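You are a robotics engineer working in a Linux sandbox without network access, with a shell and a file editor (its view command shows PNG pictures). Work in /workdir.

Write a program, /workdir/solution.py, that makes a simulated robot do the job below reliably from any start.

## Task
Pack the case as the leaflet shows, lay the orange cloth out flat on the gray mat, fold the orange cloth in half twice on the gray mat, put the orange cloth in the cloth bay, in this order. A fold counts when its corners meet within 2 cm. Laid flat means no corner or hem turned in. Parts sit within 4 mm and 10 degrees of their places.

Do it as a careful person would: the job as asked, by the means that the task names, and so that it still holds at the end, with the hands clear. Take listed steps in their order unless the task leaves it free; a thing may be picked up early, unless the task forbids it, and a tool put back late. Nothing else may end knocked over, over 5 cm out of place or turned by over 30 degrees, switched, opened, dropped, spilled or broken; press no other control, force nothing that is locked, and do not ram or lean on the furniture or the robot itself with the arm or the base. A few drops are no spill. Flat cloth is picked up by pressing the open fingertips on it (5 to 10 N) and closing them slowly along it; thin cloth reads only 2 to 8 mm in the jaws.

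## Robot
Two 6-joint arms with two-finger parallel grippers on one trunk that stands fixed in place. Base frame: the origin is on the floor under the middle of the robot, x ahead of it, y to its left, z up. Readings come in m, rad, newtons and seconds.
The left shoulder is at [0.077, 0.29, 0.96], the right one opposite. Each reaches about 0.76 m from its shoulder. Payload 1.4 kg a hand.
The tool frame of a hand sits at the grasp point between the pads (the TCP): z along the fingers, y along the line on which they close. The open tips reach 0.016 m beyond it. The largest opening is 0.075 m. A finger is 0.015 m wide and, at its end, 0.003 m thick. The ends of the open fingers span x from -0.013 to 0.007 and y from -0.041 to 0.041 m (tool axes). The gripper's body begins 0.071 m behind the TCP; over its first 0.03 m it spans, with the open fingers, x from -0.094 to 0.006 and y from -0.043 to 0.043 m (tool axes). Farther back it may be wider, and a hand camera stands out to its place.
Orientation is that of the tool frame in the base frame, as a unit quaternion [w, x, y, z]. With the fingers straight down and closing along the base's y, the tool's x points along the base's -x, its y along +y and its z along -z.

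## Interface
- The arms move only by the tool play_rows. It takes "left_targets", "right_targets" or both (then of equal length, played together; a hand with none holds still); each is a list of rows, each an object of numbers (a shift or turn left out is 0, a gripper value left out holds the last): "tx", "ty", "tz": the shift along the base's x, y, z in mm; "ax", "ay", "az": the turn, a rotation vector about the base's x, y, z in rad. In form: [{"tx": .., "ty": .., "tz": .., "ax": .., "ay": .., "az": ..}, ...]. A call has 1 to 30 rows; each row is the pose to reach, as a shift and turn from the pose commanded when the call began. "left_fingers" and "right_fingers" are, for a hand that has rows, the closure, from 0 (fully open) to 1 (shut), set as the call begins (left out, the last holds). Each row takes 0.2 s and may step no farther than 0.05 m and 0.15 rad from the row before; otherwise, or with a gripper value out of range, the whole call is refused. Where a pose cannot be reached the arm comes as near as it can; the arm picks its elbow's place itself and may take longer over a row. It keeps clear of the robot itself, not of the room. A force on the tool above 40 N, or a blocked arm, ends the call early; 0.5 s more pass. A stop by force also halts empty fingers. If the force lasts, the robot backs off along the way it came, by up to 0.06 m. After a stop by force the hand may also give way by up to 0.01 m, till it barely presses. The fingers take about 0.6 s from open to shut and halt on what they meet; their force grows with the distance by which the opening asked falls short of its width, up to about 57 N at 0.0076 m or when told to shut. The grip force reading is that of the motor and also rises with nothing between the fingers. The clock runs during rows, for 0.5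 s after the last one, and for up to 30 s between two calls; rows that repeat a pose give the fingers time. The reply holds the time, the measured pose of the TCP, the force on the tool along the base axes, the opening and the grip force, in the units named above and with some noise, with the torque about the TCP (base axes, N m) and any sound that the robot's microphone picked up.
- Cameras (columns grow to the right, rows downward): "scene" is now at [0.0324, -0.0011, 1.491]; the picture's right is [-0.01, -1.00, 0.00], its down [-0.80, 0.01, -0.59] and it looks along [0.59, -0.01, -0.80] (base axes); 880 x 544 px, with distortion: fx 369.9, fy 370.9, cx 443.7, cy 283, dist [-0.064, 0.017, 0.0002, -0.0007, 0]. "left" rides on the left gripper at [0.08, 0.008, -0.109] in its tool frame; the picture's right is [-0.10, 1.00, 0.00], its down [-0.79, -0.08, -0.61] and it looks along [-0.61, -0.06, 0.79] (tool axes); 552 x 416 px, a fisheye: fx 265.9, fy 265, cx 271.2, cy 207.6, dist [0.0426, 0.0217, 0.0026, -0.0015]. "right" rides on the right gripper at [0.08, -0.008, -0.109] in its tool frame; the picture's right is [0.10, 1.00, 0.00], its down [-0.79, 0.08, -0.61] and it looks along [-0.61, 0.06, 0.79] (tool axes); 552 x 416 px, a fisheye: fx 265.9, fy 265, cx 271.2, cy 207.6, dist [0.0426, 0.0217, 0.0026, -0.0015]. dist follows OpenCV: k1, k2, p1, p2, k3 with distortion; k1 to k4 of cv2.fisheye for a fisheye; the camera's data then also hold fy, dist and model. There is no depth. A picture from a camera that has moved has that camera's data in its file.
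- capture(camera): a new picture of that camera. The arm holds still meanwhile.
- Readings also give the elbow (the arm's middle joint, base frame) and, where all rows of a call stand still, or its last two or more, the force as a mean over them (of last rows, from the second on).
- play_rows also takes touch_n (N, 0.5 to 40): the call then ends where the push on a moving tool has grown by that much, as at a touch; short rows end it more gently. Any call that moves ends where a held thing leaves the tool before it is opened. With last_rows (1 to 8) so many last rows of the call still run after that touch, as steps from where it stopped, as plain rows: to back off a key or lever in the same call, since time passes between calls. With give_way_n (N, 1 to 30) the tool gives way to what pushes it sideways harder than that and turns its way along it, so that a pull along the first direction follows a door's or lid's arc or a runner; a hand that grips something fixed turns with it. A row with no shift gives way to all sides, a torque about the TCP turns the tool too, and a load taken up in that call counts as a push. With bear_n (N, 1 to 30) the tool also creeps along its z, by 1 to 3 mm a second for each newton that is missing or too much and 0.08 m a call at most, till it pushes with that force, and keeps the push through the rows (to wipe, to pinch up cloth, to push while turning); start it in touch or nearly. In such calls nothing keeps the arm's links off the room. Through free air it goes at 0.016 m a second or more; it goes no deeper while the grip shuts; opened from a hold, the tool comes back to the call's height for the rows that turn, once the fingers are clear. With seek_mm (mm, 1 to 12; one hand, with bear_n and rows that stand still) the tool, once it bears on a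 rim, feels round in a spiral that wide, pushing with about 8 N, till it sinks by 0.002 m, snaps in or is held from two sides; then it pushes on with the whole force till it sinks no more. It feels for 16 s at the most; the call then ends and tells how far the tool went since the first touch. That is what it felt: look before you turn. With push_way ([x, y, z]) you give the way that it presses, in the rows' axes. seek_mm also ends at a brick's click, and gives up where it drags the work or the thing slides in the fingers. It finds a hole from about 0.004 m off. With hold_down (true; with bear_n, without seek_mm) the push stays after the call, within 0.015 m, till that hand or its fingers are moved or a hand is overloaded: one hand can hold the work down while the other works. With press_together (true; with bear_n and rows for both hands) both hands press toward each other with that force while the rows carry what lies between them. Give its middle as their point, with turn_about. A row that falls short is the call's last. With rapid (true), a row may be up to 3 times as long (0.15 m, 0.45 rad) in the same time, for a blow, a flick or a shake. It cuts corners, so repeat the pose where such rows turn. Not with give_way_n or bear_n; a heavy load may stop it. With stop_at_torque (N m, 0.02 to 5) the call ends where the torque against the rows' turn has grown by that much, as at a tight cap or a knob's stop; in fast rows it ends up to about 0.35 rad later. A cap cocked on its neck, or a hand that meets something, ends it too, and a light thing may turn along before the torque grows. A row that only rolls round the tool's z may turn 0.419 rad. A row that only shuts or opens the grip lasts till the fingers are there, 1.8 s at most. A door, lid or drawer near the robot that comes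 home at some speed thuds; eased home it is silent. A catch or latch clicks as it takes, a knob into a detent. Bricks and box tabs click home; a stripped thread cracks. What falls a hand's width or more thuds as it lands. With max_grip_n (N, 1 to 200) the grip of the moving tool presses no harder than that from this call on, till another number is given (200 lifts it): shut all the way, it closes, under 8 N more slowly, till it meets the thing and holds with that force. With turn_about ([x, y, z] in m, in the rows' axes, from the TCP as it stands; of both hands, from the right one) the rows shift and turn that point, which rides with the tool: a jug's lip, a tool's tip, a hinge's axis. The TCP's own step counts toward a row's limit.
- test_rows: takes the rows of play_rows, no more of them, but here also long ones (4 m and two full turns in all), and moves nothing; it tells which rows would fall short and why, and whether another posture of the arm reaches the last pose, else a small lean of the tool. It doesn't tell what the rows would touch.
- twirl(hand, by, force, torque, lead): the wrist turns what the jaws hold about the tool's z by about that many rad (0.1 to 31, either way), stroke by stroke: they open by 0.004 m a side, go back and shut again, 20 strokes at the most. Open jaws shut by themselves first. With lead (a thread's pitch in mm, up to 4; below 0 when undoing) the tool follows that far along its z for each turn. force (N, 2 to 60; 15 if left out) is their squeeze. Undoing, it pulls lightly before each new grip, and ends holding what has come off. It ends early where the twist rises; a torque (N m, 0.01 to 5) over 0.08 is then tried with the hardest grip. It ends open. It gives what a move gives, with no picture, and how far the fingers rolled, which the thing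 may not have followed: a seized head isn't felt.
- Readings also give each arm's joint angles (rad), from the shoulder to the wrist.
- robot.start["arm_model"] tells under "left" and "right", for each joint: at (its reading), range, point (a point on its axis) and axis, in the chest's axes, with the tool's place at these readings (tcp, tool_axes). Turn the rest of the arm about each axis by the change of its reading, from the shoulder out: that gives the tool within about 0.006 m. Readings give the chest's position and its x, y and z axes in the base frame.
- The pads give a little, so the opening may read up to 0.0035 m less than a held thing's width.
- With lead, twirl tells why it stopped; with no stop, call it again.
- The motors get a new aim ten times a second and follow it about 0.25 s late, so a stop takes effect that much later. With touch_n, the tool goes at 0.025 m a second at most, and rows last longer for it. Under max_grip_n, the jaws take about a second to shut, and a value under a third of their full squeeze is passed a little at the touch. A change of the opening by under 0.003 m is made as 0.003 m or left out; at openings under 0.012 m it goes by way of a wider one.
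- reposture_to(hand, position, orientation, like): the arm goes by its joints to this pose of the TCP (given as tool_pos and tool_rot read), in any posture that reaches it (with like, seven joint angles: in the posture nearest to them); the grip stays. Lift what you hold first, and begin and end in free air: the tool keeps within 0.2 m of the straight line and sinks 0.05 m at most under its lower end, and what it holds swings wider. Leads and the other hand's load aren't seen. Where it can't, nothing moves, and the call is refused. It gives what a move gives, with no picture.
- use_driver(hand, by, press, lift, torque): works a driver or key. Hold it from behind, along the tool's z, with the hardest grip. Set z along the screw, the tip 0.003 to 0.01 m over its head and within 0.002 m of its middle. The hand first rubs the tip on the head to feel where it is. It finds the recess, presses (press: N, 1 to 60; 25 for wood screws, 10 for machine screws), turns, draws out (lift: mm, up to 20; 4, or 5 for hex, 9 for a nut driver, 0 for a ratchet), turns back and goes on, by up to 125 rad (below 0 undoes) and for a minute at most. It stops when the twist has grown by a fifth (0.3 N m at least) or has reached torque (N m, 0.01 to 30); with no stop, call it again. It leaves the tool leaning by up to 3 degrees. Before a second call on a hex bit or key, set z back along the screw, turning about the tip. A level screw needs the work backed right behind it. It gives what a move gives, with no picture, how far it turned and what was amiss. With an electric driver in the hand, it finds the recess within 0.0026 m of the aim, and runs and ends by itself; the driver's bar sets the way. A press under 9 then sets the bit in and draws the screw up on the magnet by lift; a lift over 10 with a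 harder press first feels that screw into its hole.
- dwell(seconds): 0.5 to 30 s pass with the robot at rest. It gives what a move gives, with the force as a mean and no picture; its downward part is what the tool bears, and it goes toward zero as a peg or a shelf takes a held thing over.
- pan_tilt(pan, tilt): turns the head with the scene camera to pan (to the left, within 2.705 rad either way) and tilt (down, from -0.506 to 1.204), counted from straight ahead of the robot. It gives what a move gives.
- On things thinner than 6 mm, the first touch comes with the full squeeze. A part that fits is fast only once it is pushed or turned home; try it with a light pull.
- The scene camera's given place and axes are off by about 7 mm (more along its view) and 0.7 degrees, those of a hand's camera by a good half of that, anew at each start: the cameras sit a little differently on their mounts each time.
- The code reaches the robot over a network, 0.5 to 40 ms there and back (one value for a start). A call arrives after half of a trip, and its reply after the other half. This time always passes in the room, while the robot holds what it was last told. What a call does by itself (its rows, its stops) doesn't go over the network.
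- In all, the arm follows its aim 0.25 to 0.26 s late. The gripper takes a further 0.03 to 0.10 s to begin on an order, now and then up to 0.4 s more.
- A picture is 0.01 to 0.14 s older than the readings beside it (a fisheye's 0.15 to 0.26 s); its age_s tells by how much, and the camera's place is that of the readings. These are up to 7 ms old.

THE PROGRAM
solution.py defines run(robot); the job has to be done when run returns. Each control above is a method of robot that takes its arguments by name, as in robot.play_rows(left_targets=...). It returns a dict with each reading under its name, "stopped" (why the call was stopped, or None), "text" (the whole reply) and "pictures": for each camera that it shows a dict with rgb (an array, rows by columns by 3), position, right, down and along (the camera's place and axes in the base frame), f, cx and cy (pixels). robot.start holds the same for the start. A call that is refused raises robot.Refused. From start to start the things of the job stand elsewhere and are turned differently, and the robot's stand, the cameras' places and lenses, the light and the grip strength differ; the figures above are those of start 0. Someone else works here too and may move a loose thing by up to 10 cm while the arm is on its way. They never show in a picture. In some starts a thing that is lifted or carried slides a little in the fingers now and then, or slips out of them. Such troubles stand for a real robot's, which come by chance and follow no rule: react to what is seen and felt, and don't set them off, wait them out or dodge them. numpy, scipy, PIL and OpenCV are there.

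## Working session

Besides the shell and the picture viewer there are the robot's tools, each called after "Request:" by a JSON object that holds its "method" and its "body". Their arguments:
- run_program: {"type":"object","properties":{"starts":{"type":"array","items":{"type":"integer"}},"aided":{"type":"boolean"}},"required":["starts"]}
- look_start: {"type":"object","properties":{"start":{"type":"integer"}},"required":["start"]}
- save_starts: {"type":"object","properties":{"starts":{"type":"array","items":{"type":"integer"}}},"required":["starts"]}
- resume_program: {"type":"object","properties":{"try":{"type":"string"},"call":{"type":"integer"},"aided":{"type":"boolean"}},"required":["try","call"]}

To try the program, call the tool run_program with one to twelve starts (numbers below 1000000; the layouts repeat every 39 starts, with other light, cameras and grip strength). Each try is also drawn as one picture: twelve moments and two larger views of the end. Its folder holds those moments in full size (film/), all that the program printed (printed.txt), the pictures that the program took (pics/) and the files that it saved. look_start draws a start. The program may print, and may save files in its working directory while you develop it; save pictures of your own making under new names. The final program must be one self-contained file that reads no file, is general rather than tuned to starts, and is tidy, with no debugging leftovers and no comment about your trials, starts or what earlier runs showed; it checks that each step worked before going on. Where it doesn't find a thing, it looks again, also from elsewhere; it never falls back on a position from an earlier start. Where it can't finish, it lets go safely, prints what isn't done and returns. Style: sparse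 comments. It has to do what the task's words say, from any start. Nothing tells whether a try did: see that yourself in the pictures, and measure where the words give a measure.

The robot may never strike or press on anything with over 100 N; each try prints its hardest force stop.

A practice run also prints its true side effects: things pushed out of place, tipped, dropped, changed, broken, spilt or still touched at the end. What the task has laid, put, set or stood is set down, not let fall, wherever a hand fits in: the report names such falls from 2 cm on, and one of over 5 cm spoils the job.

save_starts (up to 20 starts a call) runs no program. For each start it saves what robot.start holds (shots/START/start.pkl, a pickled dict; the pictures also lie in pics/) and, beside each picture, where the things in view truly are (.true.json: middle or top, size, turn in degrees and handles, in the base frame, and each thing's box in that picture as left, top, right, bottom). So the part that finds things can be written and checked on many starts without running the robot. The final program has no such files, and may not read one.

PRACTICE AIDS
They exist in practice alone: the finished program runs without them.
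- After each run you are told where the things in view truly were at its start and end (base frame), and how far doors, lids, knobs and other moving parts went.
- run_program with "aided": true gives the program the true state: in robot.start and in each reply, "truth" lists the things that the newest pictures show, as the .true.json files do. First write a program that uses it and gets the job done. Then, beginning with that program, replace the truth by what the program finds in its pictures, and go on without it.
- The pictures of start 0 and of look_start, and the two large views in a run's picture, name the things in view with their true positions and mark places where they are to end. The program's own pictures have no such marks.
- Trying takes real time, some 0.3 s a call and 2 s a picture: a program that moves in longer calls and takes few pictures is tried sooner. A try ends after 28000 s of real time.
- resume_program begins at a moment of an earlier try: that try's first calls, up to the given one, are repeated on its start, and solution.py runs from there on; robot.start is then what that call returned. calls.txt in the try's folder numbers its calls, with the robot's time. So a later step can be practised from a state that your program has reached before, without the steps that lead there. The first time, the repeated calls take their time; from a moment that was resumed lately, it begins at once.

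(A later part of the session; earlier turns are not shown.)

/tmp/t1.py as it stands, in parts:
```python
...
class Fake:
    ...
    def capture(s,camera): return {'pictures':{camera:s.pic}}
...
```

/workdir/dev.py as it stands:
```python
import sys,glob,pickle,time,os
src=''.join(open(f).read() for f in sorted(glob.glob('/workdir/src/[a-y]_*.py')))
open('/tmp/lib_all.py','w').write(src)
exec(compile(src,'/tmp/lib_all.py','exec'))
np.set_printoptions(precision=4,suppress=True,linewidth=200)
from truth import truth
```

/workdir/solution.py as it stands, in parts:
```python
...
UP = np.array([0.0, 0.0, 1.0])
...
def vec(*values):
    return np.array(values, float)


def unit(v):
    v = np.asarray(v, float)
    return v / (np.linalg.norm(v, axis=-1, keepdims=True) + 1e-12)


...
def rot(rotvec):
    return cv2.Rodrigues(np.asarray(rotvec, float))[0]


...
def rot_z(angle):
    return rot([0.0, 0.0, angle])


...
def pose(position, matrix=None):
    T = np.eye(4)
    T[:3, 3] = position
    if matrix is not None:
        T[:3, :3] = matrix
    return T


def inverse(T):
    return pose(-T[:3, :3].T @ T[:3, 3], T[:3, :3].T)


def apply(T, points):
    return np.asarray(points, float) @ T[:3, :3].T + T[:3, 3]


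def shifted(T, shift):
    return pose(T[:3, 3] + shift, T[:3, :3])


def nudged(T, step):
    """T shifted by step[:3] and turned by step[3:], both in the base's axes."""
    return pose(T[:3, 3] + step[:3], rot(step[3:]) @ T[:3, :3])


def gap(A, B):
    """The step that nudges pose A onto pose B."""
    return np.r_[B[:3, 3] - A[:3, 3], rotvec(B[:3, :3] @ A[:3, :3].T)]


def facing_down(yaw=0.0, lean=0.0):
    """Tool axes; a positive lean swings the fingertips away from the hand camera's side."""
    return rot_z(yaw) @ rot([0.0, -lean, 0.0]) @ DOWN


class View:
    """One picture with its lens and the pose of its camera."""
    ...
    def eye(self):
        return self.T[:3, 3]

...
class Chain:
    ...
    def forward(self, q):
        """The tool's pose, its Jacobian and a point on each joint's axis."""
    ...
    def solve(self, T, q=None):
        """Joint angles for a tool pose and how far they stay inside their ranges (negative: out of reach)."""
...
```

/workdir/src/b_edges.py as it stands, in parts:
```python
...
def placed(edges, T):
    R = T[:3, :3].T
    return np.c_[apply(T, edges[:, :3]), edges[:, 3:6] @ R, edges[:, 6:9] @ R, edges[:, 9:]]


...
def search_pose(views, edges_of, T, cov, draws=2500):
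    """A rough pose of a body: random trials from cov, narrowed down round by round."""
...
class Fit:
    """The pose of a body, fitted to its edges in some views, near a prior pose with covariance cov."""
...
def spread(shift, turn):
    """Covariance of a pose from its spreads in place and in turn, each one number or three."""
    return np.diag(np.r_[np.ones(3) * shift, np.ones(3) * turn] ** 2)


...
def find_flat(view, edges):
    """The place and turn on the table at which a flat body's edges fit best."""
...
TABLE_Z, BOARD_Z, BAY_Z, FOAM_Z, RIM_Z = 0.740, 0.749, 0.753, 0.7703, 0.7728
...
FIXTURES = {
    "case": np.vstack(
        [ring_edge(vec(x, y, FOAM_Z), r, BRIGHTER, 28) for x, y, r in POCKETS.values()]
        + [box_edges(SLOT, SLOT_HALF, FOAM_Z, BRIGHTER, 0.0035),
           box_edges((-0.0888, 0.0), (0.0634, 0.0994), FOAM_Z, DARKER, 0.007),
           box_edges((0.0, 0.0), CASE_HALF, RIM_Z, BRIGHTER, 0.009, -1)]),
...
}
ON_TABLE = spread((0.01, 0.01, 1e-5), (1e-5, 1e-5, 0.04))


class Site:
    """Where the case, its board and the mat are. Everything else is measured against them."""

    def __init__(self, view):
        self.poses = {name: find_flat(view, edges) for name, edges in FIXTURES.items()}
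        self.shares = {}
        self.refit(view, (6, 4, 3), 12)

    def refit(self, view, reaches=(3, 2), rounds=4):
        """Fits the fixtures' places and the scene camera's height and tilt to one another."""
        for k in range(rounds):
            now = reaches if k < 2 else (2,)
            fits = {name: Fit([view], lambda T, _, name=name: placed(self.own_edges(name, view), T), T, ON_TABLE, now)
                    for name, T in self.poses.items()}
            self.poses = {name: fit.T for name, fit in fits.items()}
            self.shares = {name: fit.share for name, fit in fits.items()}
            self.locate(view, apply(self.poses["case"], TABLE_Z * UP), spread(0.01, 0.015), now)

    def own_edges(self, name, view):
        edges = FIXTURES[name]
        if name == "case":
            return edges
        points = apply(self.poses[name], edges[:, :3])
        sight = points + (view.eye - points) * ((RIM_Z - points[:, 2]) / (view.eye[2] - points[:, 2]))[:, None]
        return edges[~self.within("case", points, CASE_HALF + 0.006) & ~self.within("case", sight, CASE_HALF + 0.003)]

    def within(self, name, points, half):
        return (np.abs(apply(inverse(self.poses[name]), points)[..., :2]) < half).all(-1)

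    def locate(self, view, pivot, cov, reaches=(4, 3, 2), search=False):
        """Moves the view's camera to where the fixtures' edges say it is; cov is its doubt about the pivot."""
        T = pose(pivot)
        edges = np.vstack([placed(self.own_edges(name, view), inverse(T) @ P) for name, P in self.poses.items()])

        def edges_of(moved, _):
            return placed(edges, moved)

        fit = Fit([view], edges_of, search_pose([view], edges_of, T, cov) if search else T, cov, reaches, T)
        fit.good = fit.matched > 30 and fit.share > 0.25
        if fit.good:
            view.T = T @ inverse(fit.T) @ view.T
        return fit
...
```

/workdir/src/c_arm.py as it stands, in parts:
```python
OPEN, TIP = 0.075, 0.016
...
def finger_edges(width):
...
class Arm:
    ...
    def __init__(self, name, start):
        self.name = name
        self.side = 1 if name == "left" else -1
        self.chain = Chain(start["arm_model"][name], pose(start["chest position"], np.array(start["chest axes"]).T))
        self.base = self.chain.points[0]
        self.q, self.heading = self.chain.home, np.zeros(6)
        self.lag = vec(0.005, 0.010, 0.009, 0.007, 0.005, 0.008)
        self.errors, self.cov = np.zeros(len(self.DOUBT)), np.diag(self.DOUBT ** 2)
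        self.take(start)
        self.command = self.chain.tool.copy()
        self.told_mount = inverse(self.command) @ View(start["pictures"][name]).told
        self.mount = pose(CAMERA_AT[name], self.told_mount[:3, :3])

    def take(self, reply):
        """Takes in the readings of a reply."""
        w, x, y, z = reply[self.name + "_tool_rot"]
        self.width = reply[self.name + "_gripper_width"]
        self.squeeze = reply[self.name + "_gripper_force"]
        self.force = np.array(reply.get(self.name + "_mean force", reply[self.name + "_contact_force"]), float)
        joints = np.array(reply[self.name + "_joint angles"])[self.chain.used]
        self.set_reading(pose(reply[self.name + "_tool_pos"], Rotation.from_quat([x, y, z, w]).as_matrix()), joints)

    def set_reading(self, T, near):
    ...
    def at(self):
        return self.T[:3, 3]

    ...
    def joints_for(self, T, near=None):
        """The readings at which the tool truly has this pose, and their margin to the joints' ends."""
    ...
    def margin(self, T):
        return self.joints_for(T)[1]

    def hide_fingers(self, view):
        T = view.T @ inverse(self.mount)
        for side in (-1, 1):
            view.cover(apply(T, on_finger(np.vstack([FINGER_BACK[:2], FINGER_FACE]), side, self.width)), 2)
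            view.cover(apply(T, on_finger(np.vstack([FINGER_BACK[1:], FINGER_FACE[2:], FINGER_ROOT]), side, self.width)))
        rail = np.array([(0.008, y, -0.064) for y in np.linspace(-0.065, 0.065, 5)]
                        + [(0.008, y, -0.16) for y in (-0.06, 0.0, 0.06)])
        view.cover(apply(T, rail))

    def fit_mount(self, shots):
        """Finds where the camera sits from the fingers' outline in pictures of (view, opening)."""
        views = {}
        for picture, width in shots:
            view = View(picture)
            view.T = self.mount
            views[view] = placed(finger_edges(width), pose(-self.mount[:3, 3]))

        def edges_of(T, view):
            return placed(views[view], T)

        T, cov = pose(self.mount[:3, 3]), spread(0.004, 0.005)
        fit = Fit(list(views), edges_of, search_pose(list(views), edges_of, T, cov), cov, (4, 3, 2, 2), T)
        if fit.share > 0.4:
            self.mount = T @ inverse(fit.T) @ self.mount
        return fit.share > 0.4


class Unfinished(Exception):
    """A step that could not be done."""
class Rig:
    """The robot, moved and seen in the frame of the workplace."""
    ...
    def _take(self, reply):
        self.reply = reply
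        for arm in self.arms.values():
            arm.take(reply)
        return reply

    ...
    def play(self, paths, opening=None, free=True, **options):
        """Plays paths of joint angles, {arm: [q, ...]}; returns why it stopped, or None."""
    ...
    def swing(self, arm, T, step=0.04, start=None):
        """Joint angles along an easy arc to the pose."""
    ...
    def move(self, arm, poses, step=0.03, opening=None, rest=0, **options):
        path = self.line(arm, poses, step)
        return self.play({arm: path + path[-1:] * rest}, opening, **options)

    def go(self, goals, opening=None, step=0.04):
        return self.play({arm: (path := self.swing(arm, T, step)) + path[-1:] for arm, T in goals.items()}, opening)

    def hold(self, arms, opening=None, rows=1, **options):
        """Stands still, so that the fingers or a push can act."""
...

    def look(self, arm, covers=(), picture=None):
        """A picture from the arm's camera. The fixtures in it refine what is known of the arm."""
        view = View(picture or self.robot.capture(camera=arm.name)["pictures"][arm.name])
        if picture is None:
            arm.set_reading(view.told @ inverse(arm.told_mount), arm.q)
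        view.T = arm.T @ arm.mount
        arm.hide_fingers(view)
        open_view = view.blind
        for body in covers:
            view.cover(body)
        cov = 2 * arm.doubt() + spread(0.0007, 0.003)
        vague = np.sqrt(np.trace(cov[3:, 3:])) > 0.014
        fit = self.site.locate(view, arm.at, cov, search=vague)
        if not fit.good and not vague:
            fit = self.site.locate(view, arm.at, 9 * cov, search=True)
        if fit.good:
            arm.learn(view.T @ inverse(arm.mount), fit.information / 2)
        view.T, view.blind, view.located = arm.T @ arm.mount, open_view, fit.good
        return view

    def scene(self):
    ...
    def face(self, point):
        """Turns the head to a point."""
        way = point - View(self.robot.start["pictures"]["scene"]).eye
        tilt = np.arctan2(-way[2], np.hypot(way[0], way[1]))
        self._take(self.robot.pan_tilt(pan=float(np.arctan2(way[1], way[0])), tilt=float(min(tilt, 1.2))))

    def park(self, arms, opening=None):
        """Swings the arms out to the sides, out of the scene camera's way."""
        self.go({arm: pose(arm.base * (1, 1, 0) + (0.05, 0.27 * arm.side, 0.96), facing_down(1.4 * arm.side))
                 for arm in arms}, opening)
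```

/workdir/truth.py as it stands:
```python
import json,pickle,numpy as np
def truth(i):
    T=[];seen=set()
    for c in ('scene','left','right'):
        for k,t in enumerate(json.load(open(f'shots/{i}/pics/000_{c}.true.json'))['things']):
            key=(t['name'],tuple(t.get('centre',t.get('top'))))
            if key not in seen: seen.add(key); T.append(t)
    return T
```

```bash
cd /workdir; python3 - <<'E'
s=open('src/b_edges.py').read()
a=s.index('ON_TABLE = '); b=s.index('    def own_edges')
s=s[:a]+'''

class Site:
    """Where the case, its board and the mat are. Everything else is measured against them."""

    def __init__(self, view):
        self.poses = {name: find_flat(view, edges) for name, edges in FIXTURES.items()}
        for reaches in ((6, 4, 3), (3, 2), (2,)):
            shares = self.adjust([view], reaches)
        self.found = min(shares.values()) > 0.2

    def adjust(self, views, reaches=(3, 2), doubt=spread(0.012, 0.015)):
        """Fits the fixtures' places and the views' poses to one another; returns how well each fixture shows."""
        pivot = pose(apply(self.poses["case"], TABLE_Z * UP))
        size, cov, flat = 3 * len(self.poses), spread(0.01, 0.03), np.eye(6)[:, [0, 1, 5]]
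        H = np.diag(np.r_[np.tile([1e4, 1e4, 1e3], len(self.poses)), np.tile(1 / np.diag(doubt), len(views))])
        g, shares = np.zeros(len(H)), dict.fromkeys(self.poses, 0.0)
        for (b, name), (v, view) in itertools.product(enumerate(self.poses), enumerate(views)):
            edges = placed(self.own_edges(name, view), inverse(pivot) @ self.poses[name])
            fit = Fit([view], lambda T, _: placed(edges, T), pivot, cov, reaches)
            if fit.matched > 12:
                A = np.zeros((6, len(H)))
                A[:, 3 * b:3 * b + 3], A[:, size + 6 * v:size + 6 * v + 6] = flat, -np.eye(6)
                H += A.T @ fit.information @ A
                g += A.T @ np.linalg.solve(fit.cov, gap(pivot, fit.T))
                shares[name] = max(shares[name], fit.share)
        steps = np.linalg.solve(H, g)
        for b, name in enumerate(self.poses):
            self.poses[name] = nudged(pivot, flat @ steps[3 * b:3 * b + 3]) @ inverse(pivot) @ self.poses[name]
        for view, step in zip(views, steps[size:].reshape(-1, 6)):
            view.T = nudged(pivot, step) @ inverse(pivot) @ view.T
        return shares

'''+s[b:]
open('src/b_edges.py','w').write(s)
s=open('src/c_arm.py').read()
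s=s.replace('''    def look(self, arm, covers=(), picture=None):
        """A picture from the arm's camera. The fixtures in it refine what is known of the arm."""
        view = View(picture or self.robot.capture(camera=arm.name)["pictures"][arm.name])
        if picture is None:
            arm.set_reading(view.told @ inverse(arm.told_mount), arm.q)
        view.T = arm.T @ arm.mount
''','''    def snapshot(self, arm):
        view = View(self.robot.capture(camera=arm.name)["pictures"][arm.name])
        arm.set_reading(view.told @ inverse(arm.told_mount), arm.q)
        view.q, view.heading, view.opening = arm.q, arm.heading, arm.width
        return view

    def look(self, arm, covers=()):
        """A picture from the arm's camera. The fixtures in it refine what is known of the arm."""
        return self.register(arm, self.snapshot(arm), covers)

    def register(self, arm, view, covers=()):
        view.T = arm.T @ arm.mount
''')
s=s.replace('''    def fit_mount(self, shots):
        """Finds where the camera sits from the fingers' outline in pictures of (view, opening)."""
        views = {}
        for picture, width in shots:
            view = View(picture)
            view.T = self.mount
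            views[view] = placed(finger_edges(width), pose(-self.mount[:3, 3]))

        def edges_of(T, view):
            return placed(views[view], T)

        T, cov = pose(self.mount[:3, 3]), spread(0.004, 0.005)
        fit = Fit(list(views), edges_of, search_pose(list(views), edges_of, T, cov), cov, (4, 3, 2, 2), T)
''','''    def fit_mount(self, views):
        """Finds where the camera sits from the fingers' outline in its pictures."""
        T, cov = pose(self.mount[:3, 3]), spread(0.004, 0.005)
        for view in views:
            view.T = self.mount

        def edges_of(moved, view):
            return placed(finger_edges(view.opening), moved @ inverse(T))

        fit = Fit(views, edges_of, search_pose(views, edges_of, T, cov), cov, (4, 3, 2, 2), T)
''')
s=s.replace('''        self.errors, self.cov = np.zeros(len(self.DOUBT)), np.diag(self.DOUBT ** 2)
        self.take(start)''','''        self.forget()
        self.take(start)''')
s=s.replace('''    def take(self, reply):
''','''    def forget(self):
        self.errors, self.cov = np.zeros(len(self.DOUBT)), np.diag(self.DOUBT ** 2)

    def recall(self, view):
        """Takes up the readings at which a picture was made."""
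        self.set_reading(self.chain.forward(view.q)[0], view.q)
        self.heading, self.width = view.heading, view.opening

    def take(self, reply):
''')
s=s.replace("def hide_fingers(self, view):\n        T = view.T @ inverse(self.mount)","def hide_fingers(self, view):\n        T, width = view.T @ inverse(self.mount), view.opening")
s=s.replace("FINGER_FACE]), side, self.width)), 2)","FINGER_FACE]), side, width)), 2)").replace("FINGER_ROOT]), side, self.width)))","FINGER_ROOT]), side, width)))")
s+='''
    def hover(self, arm, point, yaw=0.0, lean=0.0):
        """The most upright pose in reach at a point; yaw and lean count from the arm's own direction."""
        bearing = np.arctan2(*(point - arm.base)[1::-1])
        for extra in np.arange(0.0, 1.0, 0.1):
            T = pose(point, rot_z(bearing) @ rot([0, -lean - extra, 0]) @ facing_down(yaw))
            if arm.margin(T) > 0.12:
                break
        return T

    def calibrate(self):
        """Finds the fixtures, then learns each arm's errors from pictures of them. Returns all the views."""
        self.go({arm: shifted(arm.T, (0, 0, max(0.0, 0.97 - arm.at[2]))) for arm in self.arms.values()}, OPEN)
        self.park(self.arms.values())
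        for point in ((0.36, -0.14), (0.4, 0.0), (0.33, -0.25), (0.3, -0.1)):
            self.face(vec(*point, TABLE_Z))
            self.site = None
            overview = self.scene()
            if self.site.found:
                break
        else:
            raise Unfinished("the case and the mat were not found")
        case, mat = self.site.poses["case"], self.site.poses["mat"]
        tours = {
            self.right: [(case, (-0.03, -0.03, 0.93), 0.0, 0.075), (case, (-0.05, 0.02, 0.88), 0.9, 0.05),
                         (case, (0.06, -0.21, 0.95), 0.5, 0.075), (case, (-0.02, -0.25, 0.95), -0.9, 0.04),
                         (case, (-0.04, -0.26, 0.96), 1.2, 0.075)],
            self.left: [(mat, (-0.03, -0.17, 0.95), -0.5, 0.075), (mat, (-0.02, -0.1, 0.9), 0.3, 0.04),
                        (mat, (0.02, 0.0, 0.96), 0.0, 0.06), (mat, (-0.04, 0.1, 0.92), -1.0, 0.075)]}
        views = {}
        for arm, tour in tours.items():
            views[arm] = []
            for frame, point, yaw, opening in tour:
                self.go({arm: self.hover(arm, apply(frame, point), yaw)}, opening)
                views[arm].append(self.snapshot(arm))
            self.park([arm], OPEN)
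        for arm in tours:
            if not arm.fit_mount(views[arm]):
                raise Unfinished("the %s hand's fingers were not made out" % arm.name)
        for final in (False, True):
            for arm in tours:
                arm.forget()
                for view in views[arm]:
                    arm.recall(view)
                    self.register(arm, view)
                arm.take(self.reply)
            located = [overview] + [view for arm in tours for view in views[arm] if view.located]
            for _ in range(0 if final else 3):
                self.site.adjust(located)
        self.scene_fix = inverse(overview.told) @ overview.T
        if any(sum(view.located for view in views[arm]) < 2 for arm in tours):
            raise Unfinished("the hands' cameras did not find the case and the mat")
        return [overview] + views[self.right]
'''
open('src/c_arm.py','w').write(s)
E
cat > devtail.py <<'E'

# ---- dev only ----
import pickle, time as _time, traceback, os
_LOG=open('log.txt','w')
_now=[0.0,0]
def log(*a):
    _LOG.write('[%d %.0fs] '%(_now[1],_now[0])+' '.join(np.array2string(x,precision=4,suppress_small=True,max_line_width=250) if isinstance(x,np.ndarray) else ('%.4f'%x if isinstance(x,float) else str(x)) for x in a)+'\n'); _LOG.flush()
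class Tap:
    def __init__(s,robot):
        s.r=robot; s.start=robot.start; s.Refused=robot.Refused; s.rec=[]; s.truth=robot.start.get('truth'); s.hook=None
    def __getattr__(s,n):
        f=getattr(s.r,n)
        def g(**k):
            _now[1]+=1
            r=f(**k); _now[0]=r.get('time',_now[0])
            if r.get('truth'): s.truth=r['truth']
            if r.get('stopped'): log('  STOP',r['stopped'][:110])
            s.rec.append((n,k,r)); return r
        return g
def checkpoint(name,rig,**extra):
    rb=rig.robot; rig.robot=None
    try: pickle.dump((_now[1],dict(site=rig.site.__dict__,fix=rig.scene_fix,arms={n:{k:v for k,v in a.__dict__.items() if k!='chain'} for n,a in rig.arms.items()},start=rb.start0 if 'start0' in rb.__dict__ else rb.start,extra=extra)),open('cp_%s.pkl'%name,'wb'))
    finally: rig.robot=rb
    log('checkpoint',name,'call',_now[1])
def restore(robot,path):
    n,d=pickle.load(open(path,'rb')); now=robot.start; robot.start=d['start']; robot.start0=d['start']; rig=Rig(robot); _now[1]=n
    rig.site=Site.__new__(Site); rig.site.__dict__.update(d['site']); rig.scene_fix=d['fix']
    for k,a in rig.arms.items(): a.__dict__.update(d['arms'][k])
    return rig,d['extra']
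def run(robot):
    robot=Tap(robot); t=_time.time()
    try: experiment(robot)
    except Exception:
        log(traceback.format_exc()); print(traceback.format_exc()[-600:])
    finally:
        log('wall',_time.time()-t); pickle.dump((robot.start,robot.rec),open('rec.pkl','wb'))
E
cat > mk.sh <<'E'
#!/bin/bash
cat /workdir/src/[a-y]_*.py /workdir/devtail.py $1 > /workdir/solution.py; python3 -m py_compile /workdir/solution.py; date
E
chmod +x mk.sh; cat > /tmp/exp.py <<'E'
def cloth(robot): return [t for t in robot.truth if t['name']=='orange cloth'][0]
def experiment(robot):
    rig=Rig(robot); views=rig.calibrate(); S=rig.site
    log([(n,gap(np.eye(4),inverse(S.poses['case'])@T)[[0,1,5]].round(4).tolist()) for n,T in S.poses.items()],[v.located for v in views[1:]])
    checkpoint('cal',rig)
    rig.face(apply(S.poses['mat'],(0,0,TABLE_Z))); rig.scene()
    off=S.poses['mat'][:2,3]-[t for t in robot.truth if t['name']=='gray mat'][0]['top'][:2]
    c=np.array(cloth(robot)['own_corners']); c[:,:2]+=off; log(c)
    L=rig.left; mid=np.array(cloth(robot)['centre'])+np.r_[off,0]
    p=c[2]+unit((mid-c[2])*[1,1,0])*0.012; p[2]=TABLE_Z+TIP
    T=rig.hover(L,p+UP*0.06); rig.go({L:T},0.04); rig.look(L)
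    rig.move(L,[shifted(T,-UP*0.055)],0.012); log(gap(shifted(T,-UP*0.055),L.T),L.force); rig.look(L)
    r=rig.hold([L],rows=6,bear_n=6); log(r['text'][:700]); log(L.at-p,L.force)
    r=rig.hold([L],0.0,rows=6,bear_n=6); log(L.at-p,L.force,L.width,L.squeeze); rig.look(L)
    rig.move(L,[shifted(T,UP*0.03)],0.02); log(gap(shifted(T,UP*0.03),L.T),L.width); rig.look(L); rig.scene()
    top=pose(apply(S.poses['mat'],(-0.03,0.05,1.17)),facing_down(-0.6,1.2)); log(L.margin(top))
    rig.go({L:top}); log(L.width); rig.scene(); log(cloth(robot)); rig.look(L)
    robot.dwell(seconds=2); rig.scene(); log(cloth(robot))
E
./mk.sh /tmp/exp.py
```

```text
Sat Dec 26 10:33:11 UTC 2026
```

Request:
{"method": "run_program", "body": {"starts": [6], "aided": true}}

```text
start 6: the program ran to its end; ended at 73 s after 41 calls; force stops 0; side effects: care cloth is still touched; picture: runs/006_start6/film.png
truly, at the start (base frame, m): splicing block middle [0.253, -0.384, 0.764], turned -163.0 degrees; leader roll middle [0.263, -0.578, 0.748], turned -25.0 degrees; leader roll middle [0.364, -0.57, 0.748], turned -159.0 degrees; splicing roll middle [0.536, -0.4, 0.757], turned 122.0 degrees; head brush middle [0.448, -0.585, 0.775], turned 120.0 degrees; oil bottle middle [0.404, -0.463, 0.786], turned -113.0 degrees; head cleaner bottle middle [0.503, -0.544, 0.778], turned 130.0 degrees; swab tube middle [0.324, -0.455, 0.788], turned 171.0 degrees; orange cloth middle [0.33, 0.126, 0.756], its own corners [[0.322, 0.25, 0.741], [0.338, 0.147, 0.741], [0.403, 0.054, 0.741], [0.244, 0.099, 0.74]], 26% lying open; gray mat top [0.395, 0.09, 0.74], turned -90.0 degrees; cloth bay top [0.458, -0.232, 0.753], turned -90.0 degrees; tape care case middle [0.395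, -0.232, 0.774], turned -90.0 degrees; case board middle [0.395, -0.31, 0.744], turned -90.0 degrees
truly, at the end (base frame, m): splicing block middle [0.253, -0.384, 0.764], turned -163.0 degrees; leader roll middle [0.263, -0.578, 0.748], turned -25.0 degrees; leader roll middle [0.364, -0.57, 0.748], turned -159.0 degrees; splicing roll middle [0.536, -0.4, 0.757], turned 122.0 degrees; head brush middle [0.448, -0.585, 0.775], turned 120.0 degrees; oil bottle middle [0.404, -0.463, 0.786], turned -113.0 degrees; head cleaner bottle middle [0.503, -0.544, 0.778], turned 130.0 degrees; swab tube middle [0.324, -0.455, 0.788], turned 171.0 degrees; orange cloth middle [0.371, 0.135, 0.978], its own corners [[0.381, 0.103, 0.806], [0.396, 0.202, 0.934], [0.382, 0.13, 1.177], [0.355, 0.097, 0.917]], 10% lying open; gray mat top [0.395, 0.09, 0.74], turned -90.0 degrees; cloth bay top [0.458, -0.232, 0.753], turned -90.0 degrees; case board middle [0.395, -0.31, 0.744], turned -90.0 degrees
```

```bash
cd /workdir; cat > last.sh <<'E'
ls -d /workdir/runs/* | sort | tail -${1:-1}
E
chmod +x last.sh; cat $(./last.sh)/log.txt; ls $(./last.sh)/pics | grep png | tr '\n' ' '
```

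```text
[24 49s] [('case', [0.0, 0.0, 0.0]), ('board', [0.0007, -0.0782, -0.0025]), ('mat', [0.0005, 0.3219, -0.0002])] [True, True, True, True, True]
[24 49s] checkpoint cal call 24
[26 54s] [[0.317  0.2527 0.741 ]
 [0.333  0.1497 0.741 ]
 [0.398  0.0567 0.741 ]
 [0.239  0.1017 0.74  ]]
[29 60s] [-0.0008 -0.      0.0014 -0.0011  0.0002  0.0007] [1.  0.7 1.3]
[31 62s] time: 62.3
left_tool_pos: [0.3928, 0.057, 0.758]
left_tool_rot: [0.011, 0.313, 0.95, 0.002]
left_contact_force: [-0.4, 1.3, 6.2]
left_mean force: [-0.46, 1.01, 4.6]
left_ft_torque: [-0.09, 0.11, -0.03]
left_gripper_width: 0.0399
left_gripper_force: 0.0
left_joint angles: [0.635, 0.922, 0.0, 1.389, 0.813, 1.581, -0.002]
left_elbow: [0.245, 0.1631, 1.12]
right_tool_pos: [0.1091, -0.5704, 0.9608]
right_tool_rot: [-0.001, 0.646, 0.763, -0.005]
right_contact_force: [0.2, -1.9, 0.2]
right_mean force: [0.52, -2.02, 0.78]
right_ft_torque: [0.02, 0.0, 0.03]
right_gripper_width: 0.075
right_gripper_force: 0.1
right_joint angles: [-1.389, 0.176, 0.0, 1.709, 1.253, 1.58, 0.016]
right_elbow: [0.0718, -0.
[31 62s] [-0.0005 -0.0003  0.0017] [-0.46  1.01  4.6 ]
[32 65s] [-0.0012 -0.0013  0.001 ] [-2.94  2.39  7.92] 0.0015 58.0000
[34 66s] [-0.0007  0.0016 -0.0186  0.0081  0.0111  0.0011] 0.0015
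[36 66s] 0.9818
[37 70s] 0.0015
[38 70s] {'name': 'orange cloth', 'centre': [0.368, 0.136, 0.978], 'corners': [[0.425, 0.141, 0.904], [0.398, 0.196, 0.932], [0.314, 0.152, 0.895], [0.333, 0.092, 0.846]], 'top_z': 1.177, 'own_corners': [[0.365, 0.1, 0.805], [0.398, 0.196, 0.932], [0.382, 0.13, 1.177], [0.368, 0.098, 0.916]], 'lies_open': 0.11}
[41 72s] {'name': 'orange cloth', 'centre': [0.371, 0.135, 0.978], 'corners': [[0.424, 0.149, 0.898], [0.396, 0.202, 0.934], [0.321, 0.149, 0.893], [0.349, 0.091, 0.845]], 'top_z': 1.177, 'own_corners': [[0.381, 0.103, 0.806], [0.396, 0.202, 0.934], [0.382, 0.13, 1.177], [0.355, 0.097, 0.917]], 'lies_open': 0.1}
[41 72s] wall 155.7787
000_left.png 000_right.png 000_scene.png 005_scene.png 007_right.png 010_right.png 012_right.png 015_right.png 017_right.png 022_left.png 024_left.png 026_left.png 029_left.png 033_scene.png 036_left.png 038_left.png 042_left.png 044_left.png 045_scene.png 047_scene.png 048_left.png 050_scene.png 
```

```bash
cd /workdir; cat > sheet.py <<'E'
import sys,cv2,glob,numpy as np
# sheet.py run out cols scale names...   (name: 033 or 033:x0,y0,x1,y1)
run,out,cols,size=sys.argv[1],sys.argv[2],int(sys.argv[3]),int(sys.argv[4])
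ims=[]
for n in sys.argv[5:]:
    crop=None
    if ':' in n: n,c=n.split(':'); crop=list(map(int,c.split(',')))
    for f in sorted(glob.glob(f'{run}/pics/{n}*.png')):
        im=cv2.imread(f)
        if crop: im=im[crop[1]:crop[3],crop[0]:crop[2]]
        h=size*3//4; s=min(size/im.shape[1],h/im.shape[0]); im=cv2.resize(im,None,fx=s,fy=s,interpolation=cv2.INTER_AREA if s<1 else cv2.INTER_CUBIC)
        o=np.zeros((h,size,3),np.uint8); o[:im.shape[0],:im.shape[1]]=im[:h,:size]; cv2.putText(o,f.split('/')[-1][:-4],(3,14),0,.5,(0,255,255),1); ims.append(o)
while len(ims)%cols: ims.append(ims[0]*0)
cv2.imwrite(out,np.vstack([np.hstack(ims[i:i+cols]) for i in range(0,len(ims),cols)]))
E
python3 sheet.py $(./last.sh) v/a.png 4 440 033:240,120,640,420 036 038 042 044 045:240,120,640,420 047:140,0,780,480 048; cat $(./last.sh)/calls.txt | tail -18 | tr '\n' ';'
```

```text
24 49.2 s play_rows;25 53.6 s pan_tilt;26 53.6 s capture;27 58.8 s play_rows;28 58.9 s capture;29 60.5 s play_rows;30 60.5 s capture;31 62.3 s play_rows;32 64.8 s play_rows;33 64.8 s capture;34 66.5 s play_rows;35 66.5 s capture;36 66.6 s capture;37 69.8 s play_rows;38 69.8 s capture;39 69.9 s capture;40 72.5 s dwell;41 72.5 s capture;
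```

View /workdir/v/a.png

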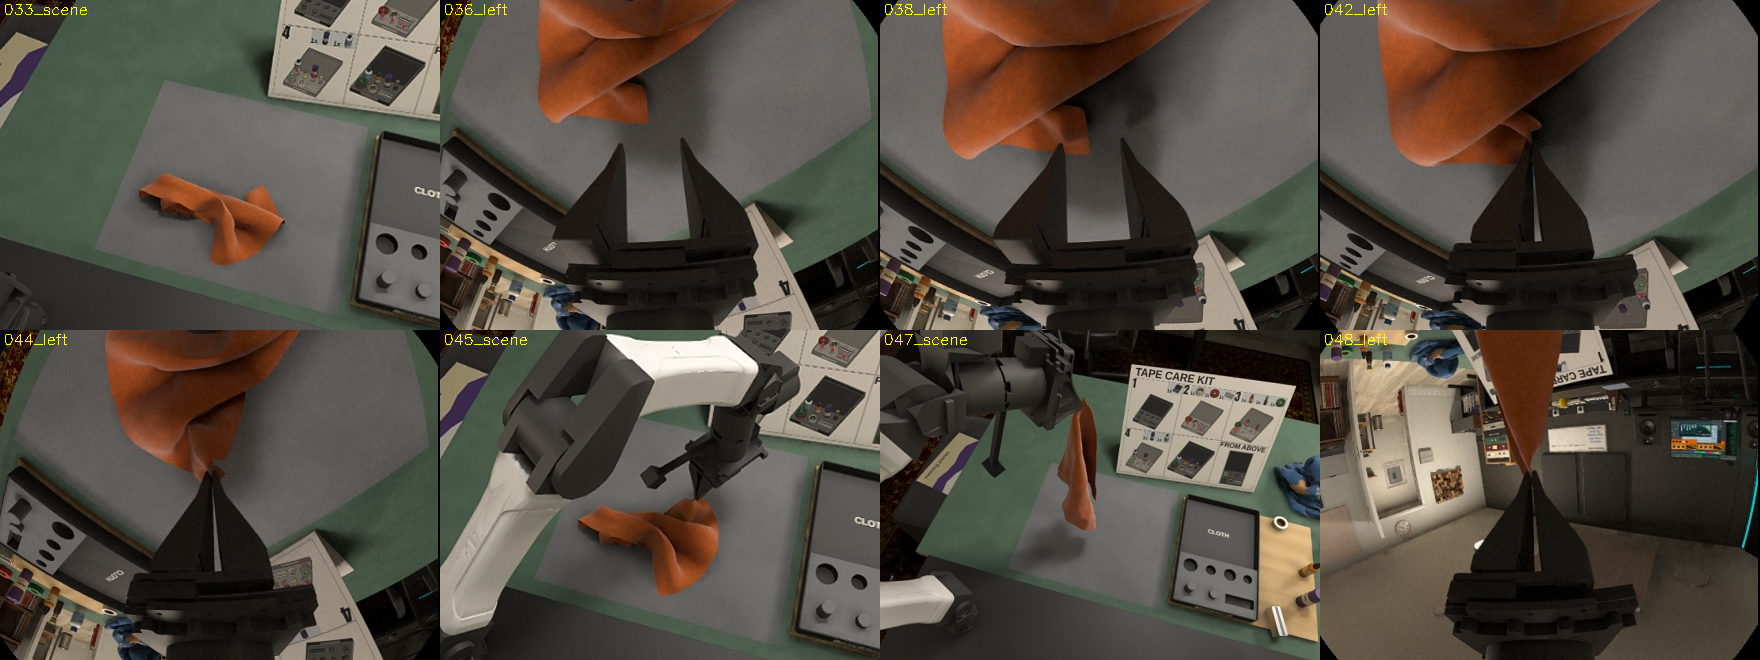

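```bash
cd /workdir
cat > /tmp/exp.py <<'E'
def cloth(robot): return [t for t in robot.truth if t['name']=='orange cloth'][0]
def experiment(robot):
    rig,_=restore(robot,'/workdir/runs/006_start6/cp_cal.pkl'); S=rig.site; L,R=rig.left,rig.right
    rig._take(robot.dwell(seconds=0.5)); L.command=L.read.copy(); t0=_time.time()
    M=S.poses['mat']; off=np.r_[M[:2,3]-[0.395,0.09],0]
    def show(tag):
        rig.scene(); c=cloth(robot); own=np.array(c['own_corners'])+off; log(tag,own.round(3).tolist(),c['lies_open'],'wall',_time.time()-t0); return own
    # stiffness
    T=rig.hover(R,apply(M,(-0.08,-0.17,TABLE_Z+TIP+0.08))); rig.go({R:T},0.02); T=shifted(T,-UP*0.078); rig.move(R,[T],0.015,rest=1); D=[]
    for d in ((0,0,0),(0,0,-5),(0,0,-10),(0,0,-20),(0,0,-30),(8,0,-30),(-8,0,-30),(0,8,-30),(0,-8,-30),(0,0,-20),(0,0,-10),(0,0,0)):
        q=R.joints_for(shifted(T,np.array(d)/1000))[0]; rig.play({R:[q]*4},free=False)
        J=R.chain.forward(R.q)[1]; tau=J.T@np.r_[R.force,rig.reply['right_ft_torque']]; dq=R.chain.solve(R.command,R.q)[0]-R.q
        log(d,(R.at-T[:3,3])*1000,R.force,tau.round(2),(dq*1000).round(0))
    rig.move(R,[shifted(T,UP*0.15)]); rig.park([R]); log('wall',_time.time()-t0)
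    # kite along y
    a=apply(M,(-0.02,-0.15,1.14)); rig.go({L:rig.hover(L,a,0,0.5)}); show('hang')
    path=[];q=L.q
    for y,z in ((-0.15,1.10),(-0.1,1.02),(0.0,0.92),(0.1,0.83),(0.2,0.77),(0.25,0.77)):
        path+=rig.swing(L,rig.hover(L,apply(M,(-0.02,y,z)),-0.8*(y+0.15)/0.4,0.3),0.03,q)[:-2]; path+=[L.joints_for(rig.hover(L,apply(M,(-0.02,y,z)),-0.8*(y+0.15)/0.4,0.3))[0]]; q=path[-1]
    rig.play({L:path}); own=show('kite'); rig.look(L); checkpoint('kite',rig)
    rig.go({R:rig.hover(R,apply(M,(0,-0.1,0.95)))}); rig.look(R)
E
./mk.sh /tmp/exp.py
```

```text
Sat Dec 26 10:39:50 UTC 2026
```

Request:
{"method": "resume_program", "body": {"try": "006_start6", "call": 41, "aided": true}}

```text
start 6: the program ran to its end; ended at 117 s after 24 calls; force stops 0; side effects: care cloth is still touched; picture: runs/007_start6/film.png
truly, at the start (base frame, m): splicing block middle [0.253, -0.384, 0.764], turned -163.0 degrees; leader roll middle [0.263, -0.578, 0.748], turned -25.0 degrees; leader roll middle [0.364, -0.57, 0.748], turned -159.0 degrees; splicing roll middle [0.536, -0.4, 0.757], turned 122.0 degrees; head brush middle [0.448, -0.585, 0.775], turned 120.0 degrees; oil bottle middle [0.404, -0.463, 0.786], turned -113.0 degrees; head cleaner bottle middle [0.503, -0.544, 0.778], turned 130.0 degrees; swab tube middle [0.324, -0.455, 0.788], turned 171.0 degrees; orange cloth middle [0.33, 0.126, 0.756], its own corners [[0.322, 0.25, 0.741], [0.338, 0.147, 0.741], [0.403, 0.054, 0.741], [0.244, 0.099, 0.74]], 26% lying open; gray mat top [0.395, 0.09, 0.74], turned -90.0 degrees; cloth bay top [0.458, -0.232, 0.753], turned -90.0 degrees; tape care case middle [0.395, -0.232, 0.774], turned -90.0 degrees; case board middle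 [0.395, -0.31, 0.744], turned -90.0 degrees
truly, at the end (base frame, m): splicing block middle [0.253, -0.384, 0.764], turned -163.0 degrees; leader roll middle [0.263, -0.578, 0.748], turned -25.0 degrees; leader roll middle [0.364, -0.57, 0.748], turned -159.0 degrees; head brush middle [0.448, -0.585, 0.775], turned 120.0 degrees; oil bottle middle [0.404, -0.463, 0.786], turned -113.0 degrees; head cleaner bottle middle [0.503, -0.544, 0.778], turned 130.0 degrees; swab tube middle [0.324, -0.455, 0.788], turned 171.0 degrees; orange cloth middle [0.343, 0.187, 0.744], its own corners [[0.295, 0.04, 0.741], [0.394, 0.142, 0.741], [0.389, 0.333, 0.756], [0.48, 0.141, 0.741]], 58% lying open; gray mat top [0.395, 0.09, 0.74], turned -90.0 degrees; cloth bay top [0.458, -0.232, 0.753], turned -90.0 degrees; tape care case middle [0.395, -0.232, 0.774], turned -90.0 degrees; case leaflet middle [0.706, -0.111, 0.873], turned -84.0 degrees; case board middle [0.395, -0.31, 0.744], turned -90.0 degrees
```

```bash
cd /workdir; cat $(./last.sh)/log.txt; ls $(./last.sh)/pics | grep png | tr '\n' ' '; python3 sheet.py $(./last.sh) v/a.png 3 560 $(ls $(./last.sh)/pics | grep png | tail -3 | cut -c1-3)
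```

```text
[28 82s] (0, 0, 0) [1.3542 0.4288 0.2432] [-0.4   0.41  1.42] [ 0.22 -0.4  -0.15  0.12 -0.12 -0.01] [-2. 13.  6.  1.  5.  5.]
[29 83s] (0, 0, -5) [ 0.6834  0.4699 -3.2808] [-2.13 -0.99  3.59] [ 0.19 -0.76  0.31  0.63 -0.09  0.05] [ 5. 15.  5. -8.  7. -2.]
[30 84s] (0, 0, -10) [ 0.6092  0.6421 -3.4832] [-0.38 -0.39  6.39] [ 0.04 -2.   -0.8   0.34  0.06 -0.07] [  5.  27.  12. -22.   6.  11.]
[31 86s] (0, 0, -20) [ 0.5013  0.9339 -3.8917] [-1.23 -1.53 11.75] [-0.07 -3.41 -1.01  0.92  0.16 -0.08] [  3.  52.  15. -49.   4.  10.]
[32 87s] (0, 0, -30) [ 0.7527  0.5999 -4.2876] [-1.95 -1.33 17.23] [ 0.14 -5.09 -1.67  1.24  0.11 -0.05] [  1.  77.  17. -76.  -1.  10.]
[33 88s] (8, 0, -30) [ 1.9879  0.7489 -3.9002] [-3.84  0.32 15.71] [ 0.87 -4.55 -1.25  1.37 -0.23  0.18] [ -12.   68.    9. -107.    2.  -14.]
[34 90s] (-8, 0, -30) [-0.4591  1.5633 -4.5527] [ 3.75  0.88 16.96] [-0.59 -5.89 -3.69  0.11  0.14 -0.12] [ 14.  65.  44. -86.   4.  19.]
[35 91s] (0, 8, -30) [ 0.1229  2.3479 -3.9249] [-2.7 -4.7 15.3] [-0.57 -4.01 -0.32  1.81  0.22 -0.12] [ 16.  72.   2. -97.  -1.  20.]
[36 92s] (0, -8, -30) [ 0.7869 -0.2644 -4.5116] [-0.78  3.44 17.72] [ 1.02 -5.86 -3.2   0.45 -0.25  0.15] [-15.  73.  30. -74.   0. -17.]
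[37 94s] (0, 0, -20) [ 0.5116  1.1938 -3.8686] [-3.07 -2.8  10.68] [-0.03 -2.62  0.04  1.42  0.08 -0.02] [  4.  47.   4. -57.   8.  11.]
[38 95s] (0, 0, -10) [ 0.2684  1.0712 -3.5294] [1.47 1.39 6.96] [ 0.04 -2.64 -1.86 -0.19  0.03 -0.01] [  3.  27.  11. -22.   8.   9.]
[39 96s] (0, 0, 0) [-0.9889 -0.3877 -0.6203] [ 2.41  1.75 -2.08] [-0.08  0.05 -0.9  -0.82  0.03 -0.02] [  2. -10. -12.   9.   9.   6.]
[41 103s] wall 94.6074
[43 105s] hang [[0.342, -0.083, 0.778], [0.421, -0.004, 0.911], [0.385, -0.071, 1.142], [0.357, -0.08, 0.884]] 0.1100 wall 107.7689
[45 111s] kite [[0.29, 0.043, 0.741], [0.389, 0.145, 0.741], [0.384, 0.336, 0.756], [0.475, 0.144, 0.741]] 0.5800 wall 133.7315
[46 111s] checkpoint kite call 46
[48 117s] wall 154.7969
052_scene.png 076_scene.png 079_scene.png 080_left.png 082_right.png 
```

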